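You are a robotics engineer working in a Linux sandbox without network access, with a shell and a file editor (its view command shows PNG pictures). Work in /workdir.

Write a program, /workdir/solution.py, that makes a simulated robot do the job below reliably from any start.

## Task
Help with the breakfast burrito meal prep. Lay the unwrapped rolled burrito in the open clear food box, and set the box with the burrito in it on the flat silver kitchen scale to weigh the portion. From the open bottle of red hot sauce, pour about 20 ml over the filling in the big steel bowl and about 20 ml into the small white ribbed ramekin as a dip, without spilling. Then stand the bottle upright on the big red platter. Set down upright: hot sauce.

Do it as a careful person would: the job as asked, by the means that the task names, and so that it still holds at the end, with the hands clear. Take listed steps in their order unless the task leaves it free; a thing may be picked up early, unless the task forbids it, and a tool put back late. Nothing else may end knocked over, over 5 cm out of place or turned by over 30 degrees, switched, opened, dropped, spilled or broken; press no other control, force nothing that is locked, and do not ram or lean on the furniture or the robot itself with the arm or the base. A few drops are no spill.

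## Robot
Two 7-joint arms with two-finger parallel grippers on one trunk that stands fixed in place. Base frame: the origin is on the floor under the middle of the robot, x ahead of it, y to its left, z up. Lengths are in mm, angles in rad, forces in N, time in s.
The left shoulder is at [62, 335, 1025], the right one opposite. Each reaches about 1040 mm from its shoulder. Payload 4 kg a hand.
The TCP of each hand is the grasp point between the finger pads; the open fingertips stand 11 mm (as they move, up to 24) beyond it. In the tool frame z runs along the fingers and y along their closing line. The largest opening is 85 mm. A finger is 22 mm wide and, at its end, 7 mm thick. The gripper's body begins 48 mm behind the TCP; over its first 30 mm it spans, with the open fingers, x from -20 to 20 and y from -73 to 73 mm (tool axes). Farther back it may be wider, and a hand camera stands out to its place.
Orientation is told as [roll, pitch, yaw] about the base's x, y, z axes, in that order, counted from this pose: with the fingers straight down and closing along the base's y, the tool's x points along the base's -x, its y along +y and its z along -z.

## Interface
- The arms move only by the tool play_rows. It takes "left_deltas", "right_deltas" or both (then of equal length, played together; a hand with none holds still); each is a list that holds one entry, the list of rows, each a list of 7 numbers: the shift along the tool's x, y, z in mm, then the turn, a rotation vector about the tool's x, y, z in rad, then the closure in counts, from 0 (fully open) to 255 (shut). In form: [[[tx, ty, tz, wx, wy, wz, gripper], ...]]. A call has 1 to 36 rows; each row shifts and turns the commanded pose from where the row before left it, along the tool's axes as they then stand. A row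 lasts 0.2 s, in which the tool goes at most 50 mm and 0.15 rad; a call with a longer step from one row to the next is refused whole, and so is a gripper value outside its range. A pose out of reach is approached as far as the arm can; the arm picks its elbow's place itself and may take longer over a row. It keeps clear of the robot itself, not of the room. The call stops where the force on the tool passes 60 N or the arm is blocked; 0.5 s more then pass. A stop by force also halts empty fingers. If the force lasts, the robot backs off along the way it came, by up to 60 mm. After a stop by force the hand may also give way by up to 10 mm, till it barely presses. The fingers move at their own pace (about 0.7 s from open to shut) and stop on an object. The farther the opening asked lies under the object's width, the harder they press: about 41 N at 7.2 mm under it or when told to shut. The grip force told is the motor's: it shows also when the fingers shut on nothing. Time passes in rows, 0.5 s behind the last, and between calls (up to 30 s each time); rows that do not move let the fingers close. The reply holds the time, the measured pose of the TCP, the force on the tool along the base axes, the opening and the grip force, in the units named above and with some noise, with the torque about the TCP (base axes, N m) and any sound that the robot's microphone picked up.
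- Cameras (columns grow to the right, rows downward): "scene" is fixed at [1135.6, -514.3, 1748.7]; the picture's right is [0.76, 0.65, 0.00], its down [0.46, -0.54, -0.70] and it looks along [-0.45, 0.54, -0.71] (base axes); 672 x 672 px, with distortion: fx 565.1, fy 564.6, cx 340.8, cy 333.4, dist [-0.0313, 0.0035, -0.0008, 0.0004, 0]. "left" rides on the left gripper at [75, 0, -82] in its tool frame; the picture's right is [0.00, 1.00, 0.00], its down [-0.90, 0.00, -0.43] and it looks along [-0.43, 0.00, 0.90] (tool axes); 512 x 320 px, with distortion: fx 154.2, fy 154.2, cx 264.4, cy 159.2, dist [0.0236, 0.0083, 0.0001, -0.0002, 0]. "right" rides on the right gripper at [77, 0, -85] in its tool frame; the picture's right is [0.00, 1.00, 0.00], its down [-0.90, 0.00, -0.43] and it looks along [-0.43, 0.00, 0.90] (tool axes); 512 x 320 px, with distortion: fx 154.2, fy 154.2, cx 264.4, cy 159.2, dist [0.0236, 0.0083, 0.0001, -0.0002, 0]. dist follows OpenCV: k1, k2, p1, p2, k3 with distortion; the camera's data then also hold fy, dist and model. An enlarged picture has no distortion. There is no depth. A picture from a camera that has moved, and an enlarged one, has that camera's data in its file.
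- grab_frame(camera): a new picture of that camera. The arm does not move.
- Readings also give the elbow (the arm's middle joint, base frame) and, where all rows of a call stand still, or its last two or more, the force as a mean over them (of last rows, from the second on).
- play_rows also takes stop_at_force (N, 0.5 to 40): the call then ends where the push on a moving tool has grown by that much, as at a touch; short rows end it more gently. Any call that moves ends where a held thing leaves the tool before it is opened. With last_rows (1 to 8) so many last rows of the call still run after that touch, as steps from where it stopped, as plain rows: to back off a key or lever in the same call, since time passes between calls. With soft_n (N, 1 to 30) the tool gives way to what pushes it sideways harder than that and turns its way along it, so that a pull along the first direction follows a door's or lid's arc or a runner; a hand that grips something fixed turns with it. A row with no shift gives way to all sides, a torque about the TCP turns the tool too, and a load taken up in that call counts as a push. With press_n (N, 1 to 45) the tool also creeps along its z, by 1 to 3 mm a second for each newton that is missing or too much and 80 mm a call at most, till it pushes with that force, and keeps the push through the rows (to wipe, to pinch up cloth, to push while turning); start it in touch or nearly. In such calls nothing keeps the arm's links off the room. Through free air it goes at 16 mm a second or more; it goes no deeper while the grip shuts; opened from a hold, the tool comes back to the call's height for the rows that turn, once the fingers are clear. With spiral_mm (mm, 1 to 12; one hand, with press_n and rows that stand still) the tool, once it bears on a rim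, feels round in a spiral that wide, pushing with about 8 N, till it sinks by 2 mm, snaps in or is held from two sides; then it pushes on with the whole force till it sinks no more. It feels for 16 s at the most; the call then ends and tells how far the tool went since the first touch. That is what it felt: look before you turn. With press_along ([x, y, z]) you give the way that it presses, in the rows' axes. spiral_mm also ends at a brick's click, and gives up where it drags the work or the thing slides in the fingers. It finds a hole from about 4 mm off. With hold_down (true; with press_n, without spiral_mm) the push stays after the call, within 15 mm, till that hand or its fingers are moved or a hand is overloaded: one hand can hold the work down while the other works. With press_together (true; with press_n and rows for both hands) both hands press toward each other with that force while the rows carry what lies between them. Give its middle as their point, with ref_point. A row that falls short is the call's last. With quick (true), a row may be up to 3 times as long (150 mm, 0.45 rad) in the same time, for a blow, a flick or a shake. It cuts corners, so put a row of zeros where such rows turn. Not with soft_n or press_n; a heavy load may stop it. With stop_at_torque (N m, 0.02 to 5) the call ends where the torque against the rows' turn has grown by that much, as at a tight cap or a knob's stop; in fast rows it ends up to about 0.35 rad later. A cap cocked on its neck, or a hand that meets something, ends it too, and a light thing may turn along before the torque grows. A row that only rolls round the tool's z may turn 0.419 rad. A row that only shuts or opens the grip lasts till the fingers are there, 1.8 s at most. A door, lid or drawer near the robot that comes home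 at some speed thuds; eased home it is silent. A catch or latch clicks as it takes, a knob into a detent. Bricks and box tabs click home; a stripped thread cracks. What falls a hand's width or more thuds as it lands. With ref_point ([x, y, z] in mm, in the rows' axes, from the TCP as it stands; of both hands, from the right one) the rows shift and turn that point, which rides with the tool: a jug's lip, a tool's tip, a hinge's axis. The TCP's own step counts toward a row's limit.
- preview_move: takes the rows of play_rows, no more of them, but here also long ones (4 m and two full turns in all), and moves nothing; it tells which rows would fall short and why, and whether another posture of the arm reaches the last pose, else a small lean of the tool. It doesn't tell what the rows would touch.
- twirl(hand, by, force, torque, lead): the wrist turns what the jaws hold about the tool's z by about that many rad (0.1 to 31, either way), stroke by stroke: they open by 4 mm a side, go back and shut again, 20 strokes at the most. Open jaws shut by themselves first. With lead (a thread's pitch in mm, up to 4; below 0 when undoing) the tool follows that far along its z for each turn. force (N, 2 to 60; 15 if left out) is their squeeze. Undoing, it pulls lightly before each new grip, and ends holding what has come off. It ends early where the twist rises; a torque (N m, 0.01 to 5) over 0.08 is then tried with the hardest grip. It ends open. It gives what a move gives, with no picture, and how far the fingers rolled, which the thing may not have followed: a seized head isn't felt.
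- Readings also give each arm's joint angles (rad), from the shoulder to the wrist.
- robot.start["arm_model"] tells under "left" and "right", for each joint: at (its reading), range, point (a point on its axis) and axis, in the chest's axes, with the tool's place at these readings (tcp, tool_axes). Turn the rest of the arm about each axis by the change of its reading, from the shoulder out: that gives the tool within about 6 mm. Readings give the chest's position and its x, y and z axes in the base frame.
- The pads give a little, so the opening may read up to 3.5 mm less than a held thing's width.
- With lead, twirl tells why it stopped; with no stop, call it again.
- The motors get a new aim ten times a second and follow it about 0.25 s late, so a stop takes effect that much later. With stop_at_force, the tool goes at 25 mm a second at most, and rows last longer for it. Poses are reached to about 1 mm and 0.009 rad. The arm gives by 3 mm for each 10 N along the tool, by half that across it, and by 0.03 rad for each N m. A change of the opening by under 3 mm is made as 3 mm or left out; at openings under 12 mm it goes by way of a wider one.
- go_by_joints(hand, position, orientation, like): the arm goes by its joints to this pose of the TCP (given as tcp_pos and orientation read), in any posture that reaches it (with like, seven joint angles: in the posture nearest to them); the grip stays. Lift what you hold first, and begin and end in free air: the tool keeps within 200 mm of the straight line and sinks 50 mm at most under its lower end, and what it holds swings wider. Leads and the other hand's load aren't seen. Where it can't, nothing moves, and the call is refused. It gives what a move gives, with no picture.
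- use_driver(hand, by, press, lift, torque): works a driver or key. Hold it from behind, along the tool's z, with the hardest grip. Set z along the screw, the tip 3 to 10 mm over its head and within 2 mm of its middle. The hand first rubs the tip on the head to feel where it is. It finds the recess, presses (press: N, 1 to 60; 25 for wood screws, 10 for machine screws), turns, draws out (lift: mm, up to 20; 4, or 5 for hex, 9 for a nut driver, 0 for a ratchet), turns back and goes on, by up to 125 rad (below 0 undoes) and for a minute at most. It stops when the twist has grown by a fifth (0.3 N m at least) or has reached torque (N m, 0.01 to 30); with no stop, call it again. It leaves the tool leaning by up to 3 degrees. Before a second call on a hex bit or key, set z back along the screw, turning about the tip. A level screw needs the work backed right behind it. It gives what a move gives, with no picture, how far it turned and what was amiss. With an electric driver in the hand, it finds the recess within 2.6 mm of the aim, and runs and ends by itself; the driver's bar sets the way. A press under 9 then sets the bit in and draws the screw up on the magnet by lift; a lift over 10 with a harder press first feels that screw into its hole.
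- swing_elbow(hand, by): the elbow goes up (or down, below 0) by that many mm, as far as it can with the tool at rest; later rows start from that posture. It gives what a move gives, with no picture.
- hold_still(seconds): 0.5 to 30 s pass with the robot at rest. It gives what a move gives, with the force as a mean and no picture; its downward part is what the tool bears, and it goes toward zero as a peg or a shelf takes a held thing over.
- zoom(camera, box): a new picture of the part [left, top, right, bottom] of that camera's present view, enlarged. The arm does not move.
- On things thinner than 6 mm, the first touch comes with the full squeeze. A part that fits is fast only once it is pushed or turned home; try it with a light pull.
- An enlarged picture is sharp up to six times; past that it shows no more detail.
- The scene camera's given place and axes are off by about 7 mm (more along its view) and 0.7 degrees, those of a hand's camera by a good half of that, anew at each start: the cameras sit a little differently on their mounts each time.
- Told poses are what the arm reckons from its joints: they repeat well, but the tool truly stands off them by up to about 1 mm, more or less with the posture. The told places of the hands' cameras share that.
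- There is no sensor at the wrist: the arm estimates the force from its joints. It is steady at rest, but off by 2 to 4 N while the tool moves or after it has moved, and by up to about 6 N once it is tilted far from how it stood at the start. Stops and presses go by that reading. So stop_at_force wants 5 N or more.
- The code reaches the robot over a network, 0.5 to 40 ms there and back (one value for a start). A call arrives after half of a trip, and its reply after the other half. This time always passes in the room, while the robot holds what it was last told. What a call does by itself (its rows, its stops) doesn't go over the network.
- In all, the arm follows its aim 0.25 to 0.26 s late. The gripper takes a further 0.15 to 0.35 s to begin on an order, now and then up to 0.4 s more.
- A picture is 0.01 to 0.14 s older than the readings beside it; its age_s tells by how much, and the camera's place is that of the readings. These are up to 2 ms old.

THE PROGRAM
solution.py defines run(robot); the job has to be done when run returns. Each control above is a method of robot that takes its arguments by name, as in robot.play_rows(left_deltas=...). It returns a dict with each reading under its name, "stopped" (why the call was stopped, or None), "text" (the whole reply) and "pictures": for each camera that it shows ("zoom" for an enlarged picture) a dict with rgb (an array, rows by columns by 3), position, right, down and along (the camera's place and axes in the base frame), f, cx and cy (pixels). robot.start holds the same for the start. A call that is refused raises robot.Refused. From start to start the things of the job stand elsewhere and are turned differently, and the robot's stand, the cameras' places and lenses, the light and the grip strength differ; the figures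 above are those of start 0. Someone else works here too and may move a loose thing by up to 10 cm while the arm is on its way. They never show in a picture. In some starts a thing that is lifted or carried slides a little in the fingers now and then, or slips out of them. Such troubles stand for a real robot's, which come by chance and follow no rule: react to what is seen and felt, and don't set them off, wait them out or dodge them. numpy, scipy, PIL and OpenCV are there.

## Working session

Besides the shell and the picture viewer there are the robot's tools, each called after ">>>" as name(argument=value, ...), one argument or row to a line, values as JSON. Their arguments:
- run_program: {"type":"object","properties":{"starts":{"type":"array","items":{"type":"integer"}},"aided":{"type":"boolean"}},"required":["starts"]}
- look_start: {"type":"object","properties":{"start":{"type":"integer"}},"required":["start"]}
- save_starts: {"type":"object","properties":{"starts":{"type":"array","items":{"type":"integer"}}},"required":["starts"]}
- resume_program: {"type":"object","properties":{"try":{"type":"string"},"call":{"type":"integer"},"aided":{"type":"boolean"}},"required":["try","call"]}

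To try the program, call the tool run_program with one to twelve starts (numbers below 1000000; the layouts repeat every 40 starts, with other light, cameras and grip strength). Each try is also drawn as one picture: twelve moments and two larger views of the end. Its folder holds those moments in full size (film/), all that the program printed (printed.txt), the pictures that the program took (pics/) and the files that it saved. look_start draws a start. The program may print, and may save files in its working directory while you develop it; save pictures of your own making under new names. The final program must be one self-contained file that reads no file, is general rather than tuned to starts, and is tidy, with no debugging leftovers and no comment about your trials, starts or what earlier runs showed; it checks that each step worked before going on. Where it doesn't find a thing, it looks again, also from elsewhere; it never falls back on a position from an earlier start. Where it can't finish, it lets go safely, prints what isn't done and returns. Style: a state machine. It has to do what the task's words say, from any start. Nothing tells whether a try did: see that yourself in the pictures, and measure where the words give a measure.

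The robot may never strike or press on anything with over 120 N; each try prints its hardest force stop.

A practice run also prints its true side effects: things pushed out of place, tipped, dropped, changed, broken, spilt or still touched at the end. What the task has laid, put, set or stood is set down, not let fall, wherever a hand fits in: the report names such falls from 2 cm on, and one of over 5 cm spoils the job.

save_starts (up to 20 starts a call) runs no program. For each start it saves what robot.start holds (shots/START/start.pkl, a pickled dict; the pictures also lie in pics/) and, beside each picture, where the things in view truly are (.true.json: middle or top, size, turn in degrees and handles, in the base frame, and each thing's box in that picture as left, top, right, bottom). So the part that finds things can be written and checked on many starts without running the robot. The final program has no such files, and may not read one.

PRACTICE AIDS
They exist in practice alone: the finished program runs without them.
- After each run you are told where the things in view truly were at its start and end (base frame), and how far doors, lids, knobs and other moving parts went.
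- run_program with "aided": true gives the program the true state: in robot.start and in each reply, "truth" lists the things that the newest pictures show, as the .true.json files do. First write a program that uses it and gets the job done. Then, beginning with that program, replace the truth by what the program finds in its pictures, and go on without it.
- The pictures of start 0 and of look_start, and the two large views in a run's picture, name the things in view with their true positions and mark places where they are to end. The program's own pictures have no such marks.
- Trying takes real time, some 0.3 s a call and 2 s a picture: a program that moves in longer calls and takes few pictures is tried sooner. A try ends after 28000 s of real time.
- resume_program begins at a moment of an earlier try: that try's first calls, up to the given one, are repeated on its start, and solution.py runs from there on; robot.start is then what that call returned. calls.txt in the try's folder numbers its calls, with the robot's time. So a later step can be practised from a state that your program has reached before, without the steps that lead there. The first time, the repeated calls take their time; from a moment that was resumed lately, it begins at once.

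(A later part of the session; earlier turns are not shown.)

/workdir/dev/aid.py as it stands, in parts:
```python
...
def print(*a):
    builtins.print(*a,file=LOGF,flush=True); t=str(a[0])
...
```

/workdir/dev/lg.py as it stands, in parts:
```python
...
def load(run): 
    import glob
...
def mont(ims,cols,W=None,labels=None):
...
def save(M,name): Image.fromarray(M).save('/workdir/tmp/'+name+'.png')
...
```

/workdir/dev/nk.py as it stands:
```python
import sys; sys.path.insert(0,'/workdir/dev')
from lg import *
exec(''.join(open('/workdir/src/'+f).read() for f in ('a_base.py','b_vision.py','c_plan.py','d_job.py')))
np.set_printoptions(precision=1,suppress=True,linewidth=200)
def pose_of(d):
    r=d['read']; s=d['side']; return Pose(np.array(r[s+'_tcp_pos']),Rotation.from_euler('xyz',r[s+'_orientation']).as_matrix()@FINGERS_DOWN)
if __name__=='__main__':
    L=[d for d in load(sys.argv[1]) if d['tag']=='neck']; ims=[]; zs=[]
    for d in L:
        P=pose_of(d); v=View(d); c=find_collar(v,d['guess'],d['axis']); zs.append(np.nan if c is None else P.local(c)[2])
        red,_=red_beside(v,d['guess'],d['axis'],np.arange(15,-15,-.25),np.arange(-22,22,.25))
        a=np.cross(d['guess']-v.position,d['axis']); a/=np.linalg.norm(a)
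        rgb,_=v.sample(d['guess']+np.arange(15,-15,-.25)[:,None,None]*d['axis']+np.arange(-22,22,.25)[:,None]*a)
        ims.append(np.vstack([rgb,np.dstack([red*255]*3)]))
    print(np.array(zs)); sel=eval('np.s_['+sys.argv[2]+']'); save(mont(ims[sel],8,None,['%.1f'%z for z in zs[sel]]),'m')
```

```bash
cd /workdir && cat dev/aid.py; cat dev/lg.py; cat dev/ev.py
```

```text
# ===== development harness: truth beside vision, logging =====
import pickle, time, builtins
LOGF=open('log.txt','w')
def print(*a):
    builtins.print(*a,file=LOGF,flush=True); t=str(a[0])
    if not t.startswith('   ') and ' real ' not in t : builtins.print(*[str(x)[:150] for x in a])
MOST_TROUBLES=3
np.set_printoptions(precision=1,suppress=True,linewidth=170)
TN={'platter':'red platter','bowl':'steel mixing bowl','scale':'kitchen scale','ramekin':'ramekin','box':'food box','burrito':'rolled burrito','bottle':'hot sauce bottle'}
LOG=[]; TRUTH={}; JOB=[None]
def absorb(r):
    for t in r.get('truth') or []:
        TRUTH[t['name']+('_top' if 'top' in t else '')]=t
def true_place(n):
    k=TN[n]; a=rad(TRUTH['steel mixing bowl']['yaw']-180)
    if n=='platter':
        t=TRUTH['red platter_top']; return Place(at_height(np.array(t['top'])+20*heading(rad(t['yaw']-90)),910.))
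    if n=='scale':
        t=TRUTH['kitchen scale pan_top']; y=rad(t['yaw']+90); return Place(at_height(np.array(t['top'])-18*heading(y),910.),y)
    t=TRUTH[k]
    if n=='burrito':
        c=np.array(t['corners']); e=[c[1]-c[0]+c[2]-c[3],c[2]-c[1]+c[3]-c[0]]; e=max(e,key=np.linalg.norm)
        return Place(at_height(t['centre'],t['centre'][2]-18),bearing(e))
    return Place(at_height(t['centre'],t['foot_top_z'][0]),{'bowl':a+rad(-158),'box':rad(t['yaw'])}.get(n,0.))
def keep(pic,tag,**k):
    j=JOB[0]; d=dict(pic)
    if tag!='survey': d['position']=np.array(d['position'])+j.arm.pose.R@j.mount_errors[j.arm]
    d['corr']=1; d.update(tag=tag,truth=dict(TRUTH),read={a:b for a,b in j.link.readings.items() if a not in('pictures','text','arm_model','truth')},side=j.arm.side,load=j.load and j.load.name,**k); LOG.append(d)
_act=Link.act
def act(self,control,**a):
    s=_act(self,control,**a); absorb(self.readings); r=self.readings
    if s or 'sound' in r['text'] or 'heard' in r['text']:
        h=JOB[0].arm; print('   stop t%.1f'%r['time'],(s or '')[:400],[l for l in r['text'].split('\n') if 'sound' in l or 'heard' in l],'off aim',h.pose.p-h.aim.p,'F',h.reading('contact_force'),'w',h.reading('width'))
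    if control=='go_by_joints': print('   joints t%.1f'%r['time'],a['hand'],np.array(a['position']))
    return s
Link.act=act
LAST=[None]
def picture(self,camera,box=None):
    r=self.robot.grab_frame(camera=camera) if box is None else self.robot.zoom(camera=camera,box=[int(e) for e in box])
    absorb(r); LAST[0]=r['pictures'][camera if box is None else 'zoom']; return LAST[0]
Link.picture=picture
def err(n,pl):
    t=true_place(n); per=MODELS[n].period or (2*np.pi if n=='bowl' else 0)
    return pl.p-t.p,(np.degrees(wrap(pl.yaw-t.yaw,per)) if per else 0)
USE_TRUTH=False
_fit=fit; FIT=[None]
def fit(*a):
    FIT[0]=_fit(*a); return FIT[0]
_sight=Job.sight
def sight(self,name,guess=None,radius=120):
    g=guess or self.layout[name]; ok=_sight(self,name,guess,radius); keep(LAST[0],'sight',name=name,guess=(g.p,g.yaw))
    sc,pl=FIT[0]
    if not TRUTH: print('   sight t%.1f %s %s score %.2f'%(self.link.readings['time'],name,ok,sc),pl.p,'%.1f'%np.degrees(pl.yaw)); return ok
    if ok: pl=self.layout[name]
    e,y=err(name,pl); print('   sight t%.1f %s %s score %.2f err'%(self.link.readings['time'],name,ok,sc),e,'%.1f'%y)
    if USE_TRUTH:
        t=self.layout.settled(name,true_place(name)); per=MODELS[name].period
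        self.layout[name]=Place(t.p,g.yaw+wrap(t.yaw-g.yaw,np.pi) if per else t.yaw); return True
    return ok
Job.sight=sight
_nl=Job.note_leads
def note_leads(self,name,views):
    if name=='bowl':
        for v in views: keep({**v.lens,'position':v.position,'seen':v.seen.astype(np.uint8)},'survey')
    if USE_TRUTH: self.leads[name]=[self.layout.settled(name,true_place(name))]; return
    _nl(self,name,views)
    if TRUTH: print('   lead',name,*err(name,self.leads[name][0]))
Job.note_leads=note_leads
_Neck=Neck
def Neck(view,collar,axis):
    n=_Neck(view,collar,axis); j=JOB[0]; keep(LAST[0],'neck',guess=collar,axis=axis); p=j.arm.pose; t=TRUTH.get('hot sauce bottle')
    print('   neck t%.1f tilt %.2f'%(j.link.readings['time'],j.tilt()),n.found,'slide %.1f gap %.1f'%(n.slide,n.sauce_gap()),'w',j.arm.reading('width'),('true %s tilt %s'%(p.local(np.array(t['centre'])+axis*74.5),t['tilt']) if t else ''))
    return n
def wrap_state(nm):
    f=getattr(Job,nm)
    def g(self):
        print('%s t%.1f real %.0f'%(nm.upper(),self.link.readings['time'],time.time()-T0),self.arm.side,np.round(self.arm.reading('joint angles'),2).tolist()); return f(self)
    setattr(Job,nm,g)
for s_ in State:
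    if s_ is not State.CHOOSE: wrap_state(s_.name.lower())
T0=time.time()
def run(robot):
    absorb(robot.start); JOB[0]=j=Job(robot)
    try: j.run()
    finally: pickle.dump(LOG,open('log.pkl','wb'))

SKIP_POUR=True
if SKIP_POUR:
    def pour(self):
        vessel=self.vessels()[0]; print('POUR t%.1f real %.0f'%(self.link.readings['time'],time.time()-T0),self.arm.side)
        pour=self.reach_vessel(vessel)
        if pour is None: return State.STAND_BOTTLE
        print('   pour',pour.spot-self.layout[vessel].p,np.degrees(pour[1:]))
        try: print('GAUGE',vessel,round(self.gauge(pour),2))
        except Trouble as t: print('GAUGE',vessel,t)
        self.tip(pour,75,60,45,30,15,0); self.reached.add(vessel)
        return State.POUR if self.vessels() else State.STAND_BOTTLE
    Job.pour=pour
import pickle,sys,numpy as np,cv2
sys.path.insert(0,'/workdir/dev')
from PIL import Image
def load(run): 
    import glob
    return pickle.load(open(sorted(glob.glob(f'/workdir/runs/{run}*'),key=len)[0]+'/log.pkl','rb'))
def mont(ims,cols,W=None,labels=None):
    out=[]
    for i,a in enumerate(ims):
        a=np.clip(np.asarray(a),0,255).astype(np.uint8)
        if a.ndim==2: a=np.dstack([a]*3)
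        if W: a=cv2.resize(a,(W,int(W*a.shape[0]/a.shape[1])),interpolation=cv2.INTER_AREA)
        a=np.ascontiguousarray(a)
        if labels: cv2.putText(a,str(labels[i]),(3,14),0,0.45,(0,0,0),3); cv2.putText(a,str(labels[i]),(3,14),0,0.45,(255,255,0),1)
        out.append(a)
    h=max(a.shape[0] for a in out); w=max(a.shape[1] for a in out)
    M=np.zeros((h*((len(out)+cols-1)//cols),w*cols,3),np.uint8)
    for i,a in enumerate(out): M[i//cols*h:i//cols*h+a.shape[0],i%cols*w:i%cols*w+a.shape[1]]=a
    return M
def save(M,name): Image.fromarray(M).save('/workdir/tmp/'+name+'.png')
if __name__=='__main__':
    L=load(sys.argv[1]); tag=sys.argv[2]; sel=eval('np.s_['+sys.argv[3]+']'); cols=int(sys.argv[4]); W=int(sys.argv[5])
    L=[d for d in L if d['tag']==tag or d.get('name')==tag]
    L=L[sel] if isinstance(sel,slice) else [L[i] for i in sel]
    save(mont([d['rgb'] for d in L],cols,W,['%s t%.0f'%(d.get('name',''),d['read']['time']) for d in L]),'m')
from nk import *
import common,glob,os,time
import cal
TN={'platter':'red platter','bowl':'steel mixing bowl','scale':'kitchen scale','ramekin':'ramekin','box':'food box','burrito':'rolled burrito','bottle':'hot sauce bottle'}
src=open('/workdir/dev/aid.py').read(); exec(src[src.index('def true_place'):src.index('def keep')])
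def truth(d,n):
    global TRUTH
    TRUTH=d['truth']; return true_place('burrito' if n=='portion' else n)
def runs(pat): return sorted(r for p in pat.split(',') for r in glob.glob('/workdir/runs/%s*'%p) if os.path.exists(r+'/log.pkl'))
def entries(pat):
    for r in runs(pat):
        s=int(r.split('start')[1]); L=pickle.load(open(r+'/log.pkl','rb')); sh={}
        if s<40 and r<'/workdir/runs/016':
            st,_=common.load(s); sh={h:cal.mount_error(View(st['pictures'][h]),pose_of({'read':st,'side':h}))[0] for h in SIDES}
        for d in L:
            d['start']=s; d['run']=os.path.basename(r)
            if d['tag']!='survey' and sh: d['position0']=d['position']; d['position']=np.array(d['position'])+pose_of(d).R@sh[d['side']]
            yield d
def view_of(d):
    v=View(d); v.hide_gripper(pose_of(d),d['read'][d['side']+'_width']); return v
if __name__=='__main__':
    E={}
    for d in entries(sys.argv[1]):
        if d['tag']!='sight' or d['name'] not in sys.argv[2].split(',') or d['load']: continue
        n=d['name']; t=truth(d,n); g=Place(at_height(t.p,d['guess'][0][2]),t.yaw); P=pose_of(d); o=[]
        for pos in ('position0','position'):
            sc,pl=fit(view_of({**d,'position':d[pos]}),n,g,25); e=pl.p-g.p; a=bearing(P.R[:,2]); o+=[*(e@about(UP,a))[:2]]
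        if sc>.5: E.setdefault(n,[]).append(o+[sc])
    for n,A in E.items(): A=np.array(A); print(n,len(A),'mean',A.mean(0),'sd',A.std(0),'max',np.abs(A).max(0))
```

>>> run_program(
  starts=[0,1,2,3,5,7,8,9],
  aided=true,
)

```text
start 0: the program ran to its end; ended at 290 s after 182 calls; force stops 0; side effects: none; picture: runs/016_start0/film.png
truly, at the start (base frame, mm): rolled burrito middle [716.0, 72.0, 932.0]; food box top [925.0, 377.0, 914.0], turned -73.0 degrees; food box middle [925.0, 377.0, 940.0], turned -73.0 degrees; kitchen scale pan top [598.0, 310.0, 928.0], turned -90.0 degrees; hot sauce bottle middle [721.0, -271.0, 1001.0], turned -163.0 degrees; steel mixing bowl middle [954.0, -157.0, 963.0], turned 180.0 degrees; ramekin middle [878.0, 170.0, 933.0], turned -174.0 degrees; red platter top [614.0, -19.0, 914.0], turned 180.0 degrees; kitchen scale tare button middle [494.0, 255.0, 929.0], slid to -0.0 (shut 0.0, open 2.0); lid middle [550.0, -280.0, 919.0], turned 180.0 degrees; red platter middle [614.0, 1.0, 922.0], turned 180.0 degrees; kitchen scale middle [580.0, 310.0, 919.0], turned -90.0 degrees
truly, at the end (base frame, mm): rolled burrito middle [603.0, 314.0, 947.0]; food box top [597.0, 309.0, 932.0], turned 0.0 degrees; food box middle [597.0, 309.0, 958.0], turned 0.0 degrees; kitchen scale pan top [598.0, 310.0, 928.0], turned -90.0 degrees; hot sauce bottle middle [611.0, -2.0, 1005.0], turned -147.0 degrees; steel mixing bowl middle [954.0, -157.0, 963.0], turned 180.0 degrees; ramekin middle [879.0, 164.0, 933.0], turned -172.0 degrees; red platter top [614.0, -19.0, 914.0], turned 180.0 degrees
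truly, parts that move: kitchen scale tare button slides from 0 (shut) to 2 (open) mm: -0 at the start, -0 to -0 on the way, -0 at the end; carton flap turns from 48 (shut) to -35 (open) degrees: 0 at the start, 0 to 0 on the way, 0 at the end
TAKE_BOTTLE: the left arm fell short of its aim
GAUGE bowl 88.68
GAUGE ramekin 89.03
The job is done.

start 1: the program ran to its end; ended at 282 s after 228 calls; force stops 0; side effects: none; picture: runs/016_start1/film.png
truly, at the start (base frame, mm): rolled burrito middle [716.0, 122.0, 932.0]; food box top [987.0, 320.0, 914.0], turned 3.0 degrees; food box middle [987.0, 320.0, 940.0], turned 3.0 degrees; kitchen scale pan top [598.0, 360.0, 928.0], turned -90.0 degrees; hot sauce bottle middle [657.0, -224.0, 1001.0], turned 126.0 degrees; steel mixing bowl middle [954.0, -107.0, 963.0], turned 180.0 degrees; ramekin middle [875.0, 168.0, 933.0], turned 5.0 degrees; red platter top [614.0, 31.0, 914.0], turned 180.0 degrees; kitchen scale tare button middle [494.0, 305.0, 929.0], slid to -0.0 (shut 0.0, open 2.0); lid middle [550.0, -230.0, 919.0], turned 180.0 degrees; red platter middle [614.0, 51.0, 922.0], turned 180.0 degrees; kitchen scale middle [580.0, 360.0, 919.0], turned -90.0 degrees
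truly, at the end (base frame, mm): rolled burrito middle [611.0, 363.0, 947.0]; food box top [605.0, 357.0, 932.0], turned 1.0 degrees; food box middle [605.0, 357.0, 958.0], turned 1.0 degrees; kitchen scale pan top [598.0, 360.0, 928.0], turned -90.0 degrees; hot sauce bottle middle [615.0, 48.0, 1005.0], turned 150.0 degrees; steel mixing bowl middle [954.0, -107.0, 963.0], turned 180.0 degrees; ramekin middle [875.0, 168.0, 933.0], turned 5.0 degrees; red platter top [614.0, 31.0, 914.0], turned 180.0 degrees
truly, parts that move: kitchen scale tare button slides from 0 (shut) to 2 (open) mm: -0 at the start, -0 to -0 on the way, -0 at the end; island right drawer slides from 0 (shut) to 360 (open) mm: 0 at the start, 0 to 0 on the way, 0 at the end
GAUGE bowl 87.9
GAUGE ramekin 87.76
The job is done.

start 2: the program ran to its end; ended at 130 s after 62 calls; force stops 0; side effects: food box is still touched; burrito is still touched; food box doesn't lie flat; picture: runs/016_start2/film.png
truly, at the start (base frame, mm): rolled burrito middle [593.0, -420.0, 932.0]; food box top [844.0, -284.0, 914.0], turned -28.0 degrees; food box middle [844.0, -284.0, 940.0], turned -28.0 degrees; kitchen scale pan top [677.0, -168.0, 928.0], turned -135.0 degrees; hot sauce bottle middle [296.0, -597.0, 1001.0], turned 174.0 degrees; steel mixing bowl middle [599.0, -750.0, 963.0], turned 135.0 degrees; ramekin middle [880.0, -528.0, 933.0], turned -48.0 degrees; red platter top [456.0, -412.0, 914.0], turned 135.0 degrees; red platter middle [470.0, -398.0, 922.0], turned 135.0 degrees; lid middle [226.0, -552.0, 919.0], turned 135.0 degrees; kitchen scale tare button middle [565.0, -134.0, 929.0], slid to -0.0 (shut 0.0, open 2.0)
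truly, at the end (base frame, mm): rolled burrito middle [290.0, -659.0, 1204.0]; food box top [292.0, -663.0, 1187.0], turned -53.0 degrees; food box middle [290.0, -660.0, 1213.0], turned -53.0 degrees; kitchen scale pan top [677.0, -168.0, 928.0], turned -135.0 degrees; hot sauce bottle middle [296.0, -597.0, 1001.0], turned 174.0 degrees; steel mixing bowl middle [599.0, -750.0, 963.0], turned 135.0 degrees; ramekin middle [880.0, -528.0, 933.0], turned -48.0 degrees; red platter top [456.0, -412.0, 914.0], turned 135.0 degrees; wrapped burrito middle [175.0, -756.0, 953.0]; wrapped burrito middle [201.0, -747.0, 924.0]; lid middle [226.0, -552.0, 919.0], turned 135.0 degrees; serving spoon middle [560.0, -735.0, 1002.0], turned -21.0 degrees; wrapped burrito middle [149.0, -764.0, 926.0]; freezer bag middle [118.0, -761.0, 927.0]; cling film sheet middle [332.0, -964.0, 910.0], its own corners [[554.0, -925.0, 910.0], [371.0, -741.0, 910.0], [109.0, -1003.0, 910.0], [293.0, -1186.0, 910.0]], 100% lying open; red platter middle [470.0, -398.0, 922.0], turned 135.0 degrees
truly, parts that move: kitchen scale tare button slides from 0 (shut) to 2 (open) mm: -0 at the start, -0 to -0 on the way, -0 at the end; island right drawer slides from 0 (shut) to 360 (open) mm: 0 at the start, 0 to 0 on the way, 0 at the end
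LAY_BURRITO: the burrito is not seen in the box
TAKE_BURRITO: found no way to grip the burrito
TAKE_BURRITO: found no way to grip the burrito
TAKE_BURRITO: found no way to grip the burrito
Not done: lay the burrito in the box; set the box on the scale; pour sauce over the filling; pour sauce into the ramekin; stand the bottle on the plat

start 3: the program ran to its end; ended at 282 s after 230 calls; force stops 0; side effects: none; picture: runs/016_start3/film.png
truly, at the start (base frame, mm): rolled burrito middle [766.0, 72.0, 932.0]; food box top [833.0, 313.0, 914.0], turned -106.0 degrees; food box middle [833.0, 313.0, 940.0], turned -106.0 degrees; kitchen scale pan top [648.0, 310.0, 928.0], turned -90.0 degrees; hot sauce bottle middle [699.0, -268.0, 1001.0], turned 141.0 degrees; steel mixing bowl middle [1004.0, -157.0, 963.0], turned 180.0 degrees; ramekin middle [930.0, 100.0, 933.0], turned 180.0 degrees; red platter top [664.0, -19.0, 914.0], turned 180.0 degrees; kitchen scale tare button middle [544.0, 255.0, 929.0], slid to -0.0 (shut 0.0, open 2.0); lid middle [600.0, -280.0, 919.0], turned 180.0 degrees; kitchen scale middle [630.0, 310.0, 919.0], turned -90.0 degrees
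truly, at the end (base frame, mm): rolled burrito middle [634.0, 313.0, 947.0]; food box top [648.0, 311.0, 932.0], turned 179.0 degrees; food box middle [648.0, 311.0, 958.0], turned 179.0 degrees; kitchen scale pan top [648.0, 310.0, 928.0], turned -90.0 degrees; hot sauce bottle middle [666.0, 1.0, 1005.0], turned 156.0 degrees; steel mixing bowl middle [1004.0, -157.0, 963.0], turned 180.0 degrees; ramekin middle [930.0, 100.0, 933.0], turned 180.0 degrees; red platter top [664.0, -19.0, 914.0], turned 180.0 degrees
truly, parts that move: kitchen scale tare button slides from 0 (shut) to 2 (open) mm: -0 at the start, -0 to -0 on the way, -0 at the end; island right drawer slides from 0 (shut) to 360 (open) mm: 0 at the start, 0 to 0 on the way, 0 at the end
GAUGE bowl 89.01
GAUGE ramekin 88.84
The job is done.

start 5: the program ran to its end; ended at 272 s after 177 calls; force stops 0; side effects: none; picture: runs/016_start5/film.png
truly, at the start (base frame, mm): rolled burrito middle [716.0, 72.0, 932.0]; food box top [878.0, 443.0, 914.0], turned -21.0 degrees; food box middle [878.0, 443.0, 940.0], turned -21.0 degrees; kitchen scale pan top [598.0, 310.0, 928.0], turned -90.0 degrees; hot sauce bottle middle [681.0, -311.0, 1001.0], turned 55.0 degrees; steel mixing bowl middle [954.0, -157.0, 963.0], turned 180.0 degrees; ramekin middle [970.0, 276.0, 933.0], turned 45.0 degrees; red platter top [614.0, -19.0, 914.0], turned 180.0 degrees; kitchen scale tare button middle [494.0, 255.0, 929.0], slid to -0.0 (shut 0.0, open 2.0); kitchen scale middle [580.0, 310.0, 919.0], turned -90.0 degrees; lid middle [550.0, -280.0, 919.0], turned 180.0 degrees; red platter middle [614.0, 1.0, 922.0], turned 180.0 degrees
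truly, at the end (base frame, mm): rolled burrito middle [606.0, 314.0, 947.0]; food box top [599.0, 310.0, 932.0], turned 0.0 degrees; food box middle [599.0, 310.0, 958.0], turned 0.0 degrees; kitchen scale pan top [598.0, 310.0, 928.0], turned -90.0 degrees; hot sauce bottle middle [614.0, 1.0, 1005.0], turned 71.0 degrees; steel mixing bowl middle [954.0, -157.0, 963.0], turned 180.0 degrees; ramekin middle [970.0, 276.0, 933.0], turned 45.0 degrees; red platter top [614.0, -19.0, 914.0], turned 180.0 degrees
truly, parts that move: kitchen scale tare button slides from 0 (shut) to 2 (open) mm: -0 at the start, -0 to -0 on the way, -0 at the end; island right drawer slides from 0 (shut) to 360 (open) mm: 0 at the start, 0 to 0 on the way, 0 at the end; island middle top drawer slides from 0 (shut) to 360 (open) mm: 0 at the start, 0 to 0 on the way, 0 at the end
GAUGE bowl 87.04
GAUGE ramekin 85.79
The job is done.

start 7: the program ran to its end; ended at 294 s after 227 calls; force stops 0; side effects: none; picture: runs/016_start7/film.png
truly, at the start (base frame, mm): rolled burrito middle [716.0, 122.0, 932.0]; food box top [854.0, 441.0, 914.0], turned -91.0 degrees; food box middle [854.0, 441.0, 940.0], turned -91.0 degrees; kitchen scale pan top [598.0, 360.0, 928.0], turned -90.0 degrees; hot sauce bottle middle [681.0, -254.0, 1001.0], turned 168.0 degrees; steel mixing bowl middle [954.0, -107.0, 963.0], turned 180.0 degrees; ramekin middle [872.0, 182.0, 933.0], turned -76.0 degrees; red platter top [614.0, 31.0, 914.0], turned 180.0 degrees; kitchen scale tare button middle [494.0, 305.0, 929.0], slid to -0.0 (shut 0.0, open 2.0); lid middle [550.0, -230.0, 919.0], turned 180.0 degrees; red platter middle [614.0, 51.0, 922.0], turned 180.0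 degrees; kitchen scale middle [580.0, 360.0, 919.0], turned -90.0 degrees
truly, at the end (base frame, mm): rolled burrito middle [606.0, 368.0, 947.0]; food box top [600.0, 364.0, 932.0], turned 0.0 degrees; food box middle [600.0, 364.0, 958.0], turned 0.0 degrees; kitchen scale pan top [598.0, 360.0, 928.0], turned -90.0 degrees; hot sauce bottle middle [617.0, 51.0, 1005.0], turned -165.0 degrees; steel mixing bowl middle [954.0, -107.0, 963.0], turned 180.0 degrees; ramekin middle [872.0, 182.0, 933.0], turned -76.0 degrees; red platter top [615.0, 31.0, 914.0], turned 180.0 degrees
truly, parts that move: kitchen scale tare button slides from 0 (shut) to 2 (open) mm: -0 at the start, -0 to -0 on the way, -0 at the end; island right drawer slides from 0 (shut) to 360 (open) mm: 0 at the start, 0 to 0 on the way, 0 at the end
GAUGE bowl 88.64
GAUGE ramekin 88.43
The job is done.

start 8: the program ran to its end; ended at 322 s after 257 calls; force stops 0; side effects: none; picture: runs/016_start8/film.png
truly, at the start (base frame, mm): rolled burrito middle [766.0, 122.0, 932.0]; food box top [862.0, 483.0, 914.0], turned -83.0 degrees; food box middle [862.0, 483.0, 940.0], turned -83.0 degrees; kitchen scale pan top [648.0, 360.0, 928.0], turned -90.0 degrees; hot sauce bottle middle [661.0, -230.0, 1001.0], turned -88.0 degrees; steel mixing bowl middle [1004.0, -107.0, 963.0], turned 180.0 degrees; ramekin middle [930.0, 150.0, 933.0], turned 180.0 degrees; red platter top [664.0, 31.0, 914.0], turned 180.0 degrees; kitchen scale tare button middle [544.0, 305.0, 929.0], slid to -0.0 (shut 0.0, open 2.0); lid middle [600.0, -230.0, 919.0], turned 180.0 degrees; red platter middle [664.0, 51.0, 922.0], turned 180.0 degrees
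truly, at the end (base frame, mm): rolled burrito middle [620.0, 367.0, 947.0]; food box top [616.0, 361.0, 932.0], turned 0.0 degrees; food box middle [616.0, 361.0, 958.0], turned 0.0 degrees; kitchen scale pan top [648.0, 360.0, 928.0], turned -90.0 degrees; hot sauce bottle middle [667.0, 50.0, 1005.0], turned -70.0 degrees; steel mixing bowl middle [1004.0, -107.0, 963.0], turned 180.0 degrees; red platter top [664.0, 31.0, 914.0], turned 180.0 degrees
truly, parts that move: kitchen scale tare button slides from 0 (shut) to 2 (open) mm: -0 at the start, -0 to -0 on the way, -0 at the end; island right drawer slides from 0 (shut) to 360 (open) mm: 0 at the start, 0 to 0 on the way, 0 at the end
GAUGE bowl 87.14
GAUGE ramekin 87.25
The job is done.

start 9: the program ran to its end; ended at 261 s after 169 calls; force stops 0; side effects: none; picture: runs/016_start9/film.png
truly, at the start (base frame, mm): rolled burrito middle [716.0, 172.0, 932.0]; food box top [802.0, 600.0, 914.0], turned -143.0 degrees; food box middle [802.0, 600.0, 940.0], turned -143.0 degrees; kitchen scale pan top [598.0, 410.0, 928.0], turned -90.0 degrees; hot sauce bottle middle [640.0, -174.0, 1001.0], turned -84.0 degrees; steel mixing bowl middle [954.0, -57.0, 963.0], turned 180.0 degrees; ramekin middle [885.0, 287.0, 933.0], turned -44.0 degrees; red platter top [614.0, 81.0, 914.0], turned 180.0 degrees; kitchen scale tare button middle [494.0, 355.0, 929.0], slid to -0.0 (shut 0.0, open 2.0); lid middle [550.0, -180.0, 919.0], turned 180.0 degrees; kitchen scale middle [580.0, 410.0, 919.0], turned -90.0 degrees; red platter middle [614.0, 101.0, 922.0], turned 180.0 degrees
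truly, at the end (base frame, mm): rolled burrito middle [608.0, 415.0, 947.0]; food box top [602.0, 409.0, 932.0], turned 180.0 degrees; food box middle [602.0, 409.0, 958.0], turned 180.0 degrees; kitchen scale pan top [598.0, 410.0, 928.0], turned -90.0 degrees; hot sauce bottle middle [616.0, 102.0, 1005.0], turned -45.0 degrees; steel mixing bowl middle [954.0, -57.0, 963.0], turned 180.0 degrees; ramekin middle [885.0, 287.0, 933.0], turned -44.0 degrees; red platter top [614.0, 81.0, 914.0], turned 180.0 degrees
truly, parts that move: kitchen scale tare button slides from 0 (shut) to 2 (open) mm: -0 at the start, -0 to -0 on the way, -0 at the end; island right drawer slides from 0 (shut) to 360 (open) mm: 0 at the start, 0 to 0 on the way, 0 at the end
GAUGE bowl 88.79
GAUGE ramekin 88.54
The job is done.
```

```bash
cd /workdir; cat runs/016_start2/log.txt; echo; cat runs/016_start0/log.txt | grep -v neck
```

```text
SURVEY t0.0 real 3 left [2.04, -0.56, 1.12, 1.29, 0.56, 2.05, 2.44]
   lead platter [-10.1  -6.1   0. ] 0
   joints t10.8 left [ 289.4  657.7 1230. ]
   joints t19.5 right [ 179.7 -521.2 1290.1]
   lead platter [-6.1  1.9  0. ] 0
   lead bowl [1. 6. 0.] -157.0
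   lead scale [-24.3   7.3   0. ] -3.000000000000017
   lead ramekin [-12. -12.   0.] 0
   lead burrito [-17. -24.   0.] 1.2688849216475222
   lead bottle [-16.  -3.   0.] 0
   lead box [0. 8. 0.] -1.9999999999999774
TAKE_BOX t23.7 real 212 right [-0.3, 0.34, -1.16, 0.98, 0.49, 1.5, -0.28]
   sight t57.3 burrito True score 0.74 err [-2.  6.  0.] 2.3
   sight t59.7 platter True score 0.92 err [0.9 3.9 0. ] 0.0
   sight t64.0 box True score 0.45 err [0. 4. 0.] 1.0
   sight t67.2 box True score 0.60 err [0. 2. 0.] 3.0
STAGE_BOX t75.2 real 289 right [-0.16, 0.88, -0.61, 0.92, 0.78, 1.01, -0.9]
   sight t87.6 box True score 0.92 err [-0.7  2.1  0. ] 1.0
TAKE_BURRITO t87.6 real 317 right [-1.0, -0.32, -0.43, 2.2, -0.37, 0.73, 0.2]
   sight t90.6 burrito True score 0.74 err [-2.  5.  0.] 2.3
   sight t96.0 burrito True score 0.86 err [-2.  4.  0.] 1.3
LAY_BURRITO t104.9 real 366 right [-0.54, 0.68, -0.38, 1.22, -0.08, 1.33, 1.71]
   sight t111.2 box True score 0.63 err [1.3 4.1 0. ] -2.0
   sight t120.2 box False score 0.37 err [ -34.7  -80.9 -109. ] 1.0
LAY_BURRITO: the burrito is not seen in the box
RECOVER t120.2 real 430 right [-0.38, -0.01, -0.26, 1.84, 0.16, 1.04, -0.53]
TAKE_BURRITO t120.2 real 430 right [-0.38, -0.01, -0.26, 1.84, 0.16, 1.04, -0.53]
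   sight t123.3 burrito True score 0.45 err [ 135.3  -23.9 -180. ] -87.6
TAKE_BURRITO: found no way to grip the burrito
RECOVER t123.3 real 444 right [-0.24, -0.7, 0.0, 2.2, -0.02, 0.9, 0.04]
TAKE_BURRITO t123.3 real 444 right [-0.24, -0.7, 0.0, 2.2, -0.02, 0.9, 0.04]
   sight t124.8 burrito True score 0.44 err [ 134.3  -22.9 -180. ] -88.9
TAKE_BURRITO: found no way to grip the burrito
RECOVER t124.8 real 452 right [-0.24, -0.65, -0.01, 2.2, -0.03, 0.87, 0.03]
TAKE_BURRITO t124.8 real 452 right [-0.24, -0.65, -0.01, 2.2, -0.03, 0.87, 0.03]
   sight t126.3 burrito True score 0.45 err [ 134.3  -20.9 -180. ] -88.0
TAKE_BURRITO: found no way to grip the burrito
FINISH t126.3 real 460 right [-0.23, -0.61, -0.0, 2.18, -0.03, 0.84, 0.04]
Not done: lay the burrito in the box; set the box on the scale; pour sauce over the filling; pour sauce into the ramekin; stand the bottle on the platter

SURVEY t0.0 real 3 left [0.34, 0.1, -0.25, 1.19, 0.03, 1.86, 2.55]
   lead platter [-14.  -5.   0.] 0
   joints t11.0 left [ 289.4  657.7 1230. ]
   joints t18.9 right [ 464.  -285.9 1290.1]
   lead platter [-2.  3.  0.] 0
   lead bowl [-10.  -7.   0.] 158.0
   lead scale [-12. -10.   0.] 0.0
   lead ramekin [-10. -10.   0.] 0
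   lead burrito [-16.   0.   0.] -1.6214641573261765
   lead bottle [-9. -5.  0.] 0
   lead box [ -9. -13.   0.] 1.0000000000000395
TAKE_BOX t26.4 real 230 left [-0.48, -0.09, -0.51, 1.28, -0.08, 1.42, 0.07]
   sight t59.4 burrito True score 0.80 err [-4.  3.  0.] 1.4
   sight t61.7 platter True score 0.93 err [ 2. -1.  0.] 0.0
   sight t65.3 box True score 0.51 err [ 2. -4.  0.] -1.0
   sight t68.1 box True score 0.55 err [ 2. -2.  0.] 0.0
STAGE_BOX t76.1 real 301 left [-0.21, 0.89, -0.21, 1.0, 0.45, 0.44, -0.53]
   stop t85.7 stopped in row 8 (left hand): the force on the tool changed by as much as was asked; the commanded pose now lies on the row's line, as far along as the tool got [] off aim [-1.2  0.6  2.4] F [0.8, 0.9, 2.6] w 9.9
   sight t88.9 box True score 0.83 err [ 1.  -1.3  0. ] -1.0
TAKE_BURRITO t88.9 real 330 left [0.91, 0.14, 0.45, 2.13, 0.58, 0.05, -0.85]
   sight t91.7 burrito True score 0.82 err [-3.  3.  0.] 1.4
   sight t95.4 burrito True score 0.86 err [-2.  2.  0.] 0.4
LAY_BURRITO t105.6 real 376 left [0.3, 0.84, -0.01, 0.85, -0.16, 1.21, 0.65]
   sight t109.1 box True score 0.59 err [-1.  -2.3  0. ] 1.0
   sight t118.4 box True score 0.80 err [ 4.  -0.3  0. ] 0.0
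   sight t118.4 burrito True score 0.75 err [-1.   3.7 -1. ] 1.7
TAKE_BOX t118.4 real 429 left [0.34, 0.71, -0.23, 0.81, -0.13, 1.53, 1.21]
   sight t124.3 scale True score 0.89 err [0. 0. 0.] 0.0
   sight t128.1 box True score 0.68 err [4.  2.7 0. ] 0.0
   sight t128.1 burrito True score 0.75 err [-1.   6.7 -1. ] 0.7
   sight t133.0 box True score 0.64 err [-2.  -1.3  0. ] 0.0
WEIGH_BOX t141.3 real 480 left [0.24, 0.6, -0.52, 1.28, 0.18, 1.13, 1.04]
   sight t146.9 scale True score 0.70 err [-1. -2.  0.] 0.0
   sight t154.8 box True score 0.56 err [3. 4. 0.] 0.0
TAKE_BOTTLE t154.8 real 514 left [0.25, 0.38, 0.01, 1.3, 0.18, 1.29, -0.26]
   sight t158.2 ramekin True score 0.90 err [-4.  0.  0.] 0.0
   sight t161.1 bowl True score 0.81 err [0. 2. 0.] 4.0
   sight t163.6 bottle True score 0.11 err [-1. -2.  0.] 0.0
TAKE_BOTTLE: the left arm fell short of its aim
RECOVER t171.7 real 543 left [0.23, -0.23, 0.86, 1.46, 0.32, 1.4, -0.28]
TAKE_BOTTLE t171.7 real 543 left [0.23, -0.23, 0.86, 1.46, 0.32, 1.4, -0.28]
   sight t177.0 ramekin True score 0.91 err [-4.  0.  0.] 0.0
   sight t179.8 bowl True score 0.79 err [-1.  2.  0.] 4.0
   sight t182.3 bottle True score 0.12 err [-1. -1.  0.] 0.0
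   joints t196.9 right [ 650.  -290.8 1200. ]
   sight t198.4 bottle True score 0.13 err [5. 3. 0.] 0.0
   sight t200.7 bottle True score 0.07 err [13.  8.  0.] 0.0
POUR t208.6 real 606 right
   sight t214.9 bowl True score 0.61 err [3. 2. 0.] 4.0
   pour [-24.4 -70.9 170. ] [11.8 75. ]
GAUGE bowl 88.68
POUR t231.9 real 724 right
   sight t240.6 ramekin True score 0.88 err [2. 2. 0.] 0.0
   pour [  0.   0. 100.] [ 41.2 -75. ]
GAUGE ramekin 89.03
STAND_BOTTLE t257.1 real 841 right [0.66, 0.92, 0.1, 1.09, 0.65, -0.22, -0.68]
   sight t269.3 bottle True score 0.18 err [5. 3. 0.] 0.0
INSPECT t269.3 real 870 right [1.01, 0.17, 0.55, 2.27, 0.16, -0.6, -0.2]
   joints t275.1 right [ 503.5  -66.  1200. ]
   sight t276.4 bottle True score 0.22 err [3. 5. 0.] 0.0
   sight t277.4 platter True score 0.96 err [3. 6. 0.] 0.0
   sight t280.2 scale True score 0.84 err [0. 3. 0.] 1.0
   sight t282.5 box True score 0.43 err [3. 8. 0.] 0.0
   sight t282.5 burrito True score 0.74 err [-6.  5. -1.] 1.4
FINISH t282.5 real 901 right [0.82, 0.47, -0.09, 1.2, 0.06, 0.74, -0.04]
The job is done.
```

View /workdir/runs/016_start2/film.png

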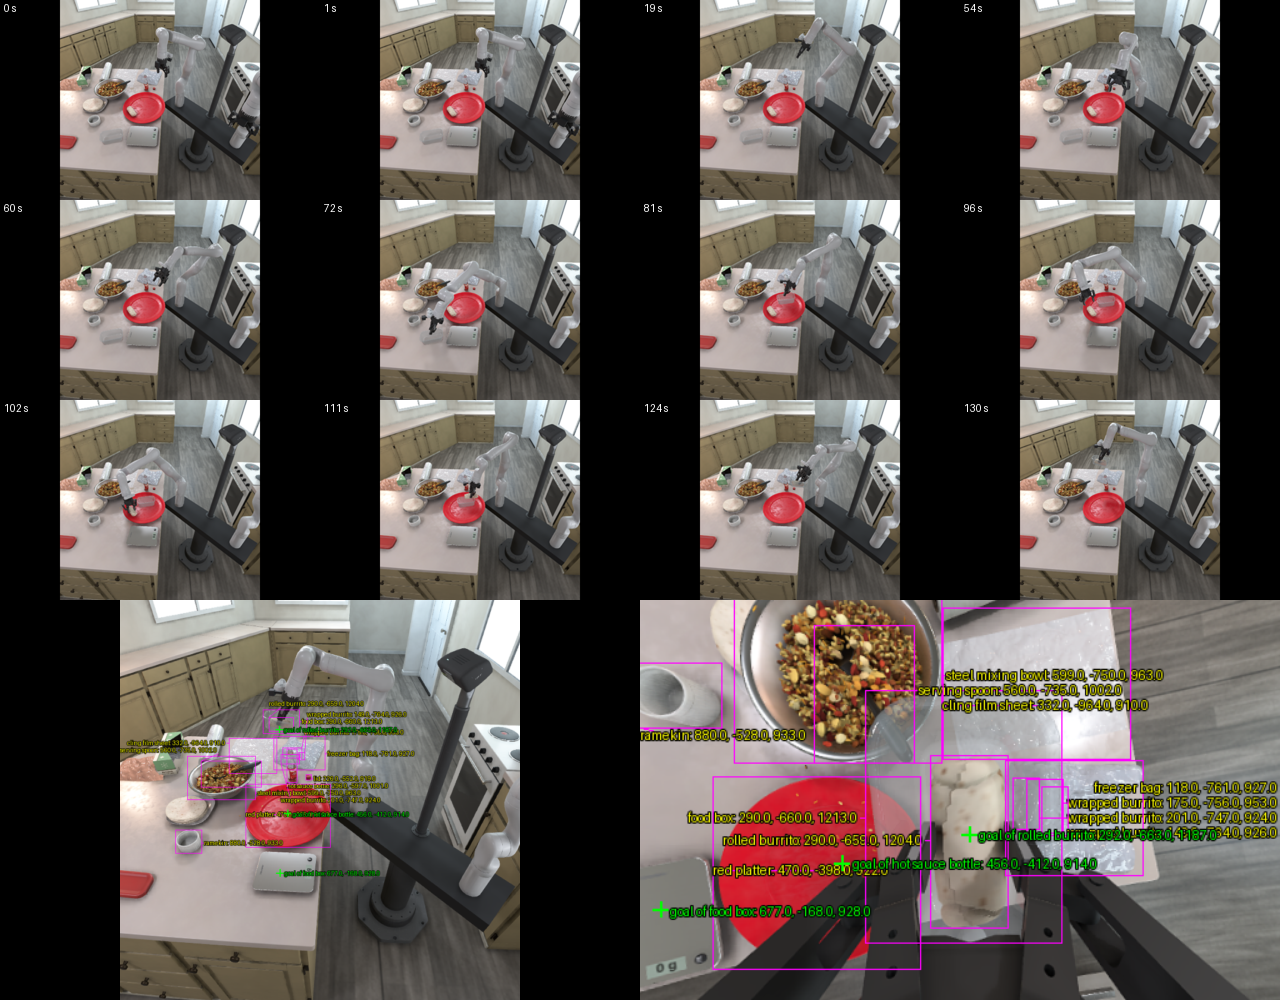

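```bash
cd /workdir && sed -n 30,62p runs/016_start2/calls.txt | cut -c1-330; ls runs/016_start2 runs/016_start2/film; python - <<'E'
import sys; sys.path.insert(0,'dev')
from lg import *
import pickle
L=pickle.load(open('runs/016_start2/log.pkl','rb'))
for d in L:
    if d['tag']=='sight':
        r=d['read']; s=d['side']; t=d['truth']
        print(d['name'],r['time'],r[s+'_tcp_pos'],r[s+'_orientation'],r[s+'_width'],r[s+'_gripper_force'],r[s+'_contact_force'], t['food box']['centre'],t['food box'].get('yaw'),t['rolled burrito']['centre'])
S=[d for d in L if d['tag']=='sight']
save(mont([d['rgb'] for d in S[6:10]],2,640),'m')
E
```

```text
30 84.2 s play_rows
31 85.5 s play_rows
32 87.6 s play_rows
33 87.6 s zoom
34 88.3 s preview_move
35 90.6 s play_rows
36 90.6 s zoom
37 91.3 s preview_move
38 96.0 s play_rows
39 96.0 s zoom
40 98.3 s play_rows
41 101.0 s play_rows
42 102.3 s play_rows
43 103.2 s play_rows
44 104.9 s play_rows
45 111.2 s play_rows
46 111.2 s zoom
47 113.7 s play_rows
48 116.8 s play_rows
49 117.8 s play_rows
50 120.2 s play_rows
51 120.3 s zoom
52 121.0 s preview_move
53 123.3 s play_rows
54 123.3 s zoom
55 124.1 s preview_move
56 124.8 s play_rows
57 124.8 s zoom
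58 125.6 s preview_move
59 126.3 s play_rows
60 126.3 s zoom
61 127.0 s preview_move
62 130.1 s play_rows
runs/016_start2:
calls.txt
film
film.png
log.pkl
log.txt
pics
printed.txt
solution.py

runs/016_start2/film:
00_0s.png
01_1s.png
02_19s.png
03_54s.png
04_60s.png
05_72s.png
06_81s.png
07_96s.png
08_102s.png
09_111s.png
10_124s.png
11_130s.png
burrito 57.3 [448.0, -417.6, 1137.7] [0.007, 0.732, 2.927] 85.1 0.1 [-1.1, 0.3, 2.0] [844.0, -284.0, 940.0] -28.0 [593.0, -420.0, 932.0]
platter 59.7 [334.9, -375.6, 1137.4] [0.002, 0.736, 2.978] 85.1 0.0 [-0.3, -0.6, 1.0] [844.0, -284.0, 940.0] -28.0 [593.0, -420.0, 932.0]
box 64.0 [714.2, -287.3, 1136.1] [0.0, 0.731, -3.077] 85.1 0.0 [-1.3, 0.4, 0.8] [844.0, -284.0, 940.0] -28.0 [593.0, -420.0, 932.0]
box 67.2 [788.3, -309.1, 1049.4] [-0.135, 0.522, 2.599] 40.0 0.0 [-1.4, 0.3, 2.4] [844.0, -284.0, 940.0] -28.0 [593.0, -420.0, 932.0]
box 87.6 [374.9, -441.8, 1053.1] [-0.136, 0.52, 2.543] 40.0 0.1 [-0.4, -0.8, -0.1] [431.0, -417.0, 944.0] -31.0 [593.0, -420.0, 932.0]
burrito 90.6 [461.4, -395.2, 1137.5] [0.0, 0.73, 2.977] 85.1 0.1 [-2.4, 0.0, -0.1] [431.0, -417.0, 944.0] -31.0 [593.0, -420.0, 932.0]
burrito 96.0 [588.1, -441.8, 1022.8] [-0.003, 0.314, -1.665] 72.3 0.0 [-0.7, -1.7, 2.4] [431.0, -417.0, 944.0] -31.0 [593.0, -420.0, 932.0]
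box 111.2 [391.5, -394.0, 1029.7] [0.004, 0.316, 2.613] 41.6 2.2 [0.8, 0.4, 0.1] [431.0, -417.0, 944.0] -31.0 [389.0, -393.0, 1009.0]
box 120.2 [432.1, -414.3, 1070.5] [0.002, 0.312, 2.558] 46.7 0.1 [-1.0, -0.4, -2.3] [432.0, -414.0, 1054.0] -31.0 [431.0, -412.0, 1045.0]
burrito 123.3 [304.7, -384.8, 1136.6] [-0.002, 0.731, 2.921] 47.7 0.1 [0.7, -0.5, -0.9] [311.0, -386.0, 1121.0] -10.0 [313.0, -386.0, 1112.0]
burrito 124.8 [319.8, -384.5, 1136.5] [-0.002, 0.726, 2.929] 47.7 0.1 [-1.6, 0.5, -0.8] [326.0, -385.0, 1121.0] -10.0 [328.0, -385.0, 1112.0]
burrito 126.3 [334.4, -384.4, 1136.5] [0.0, 0.726, 2.945] 47.7 0.1 [-1.8, 0.9, -0.3] [341.0, -385.0, 1121.0] -9.0 [343.0, -385.0, 1112.0]
```

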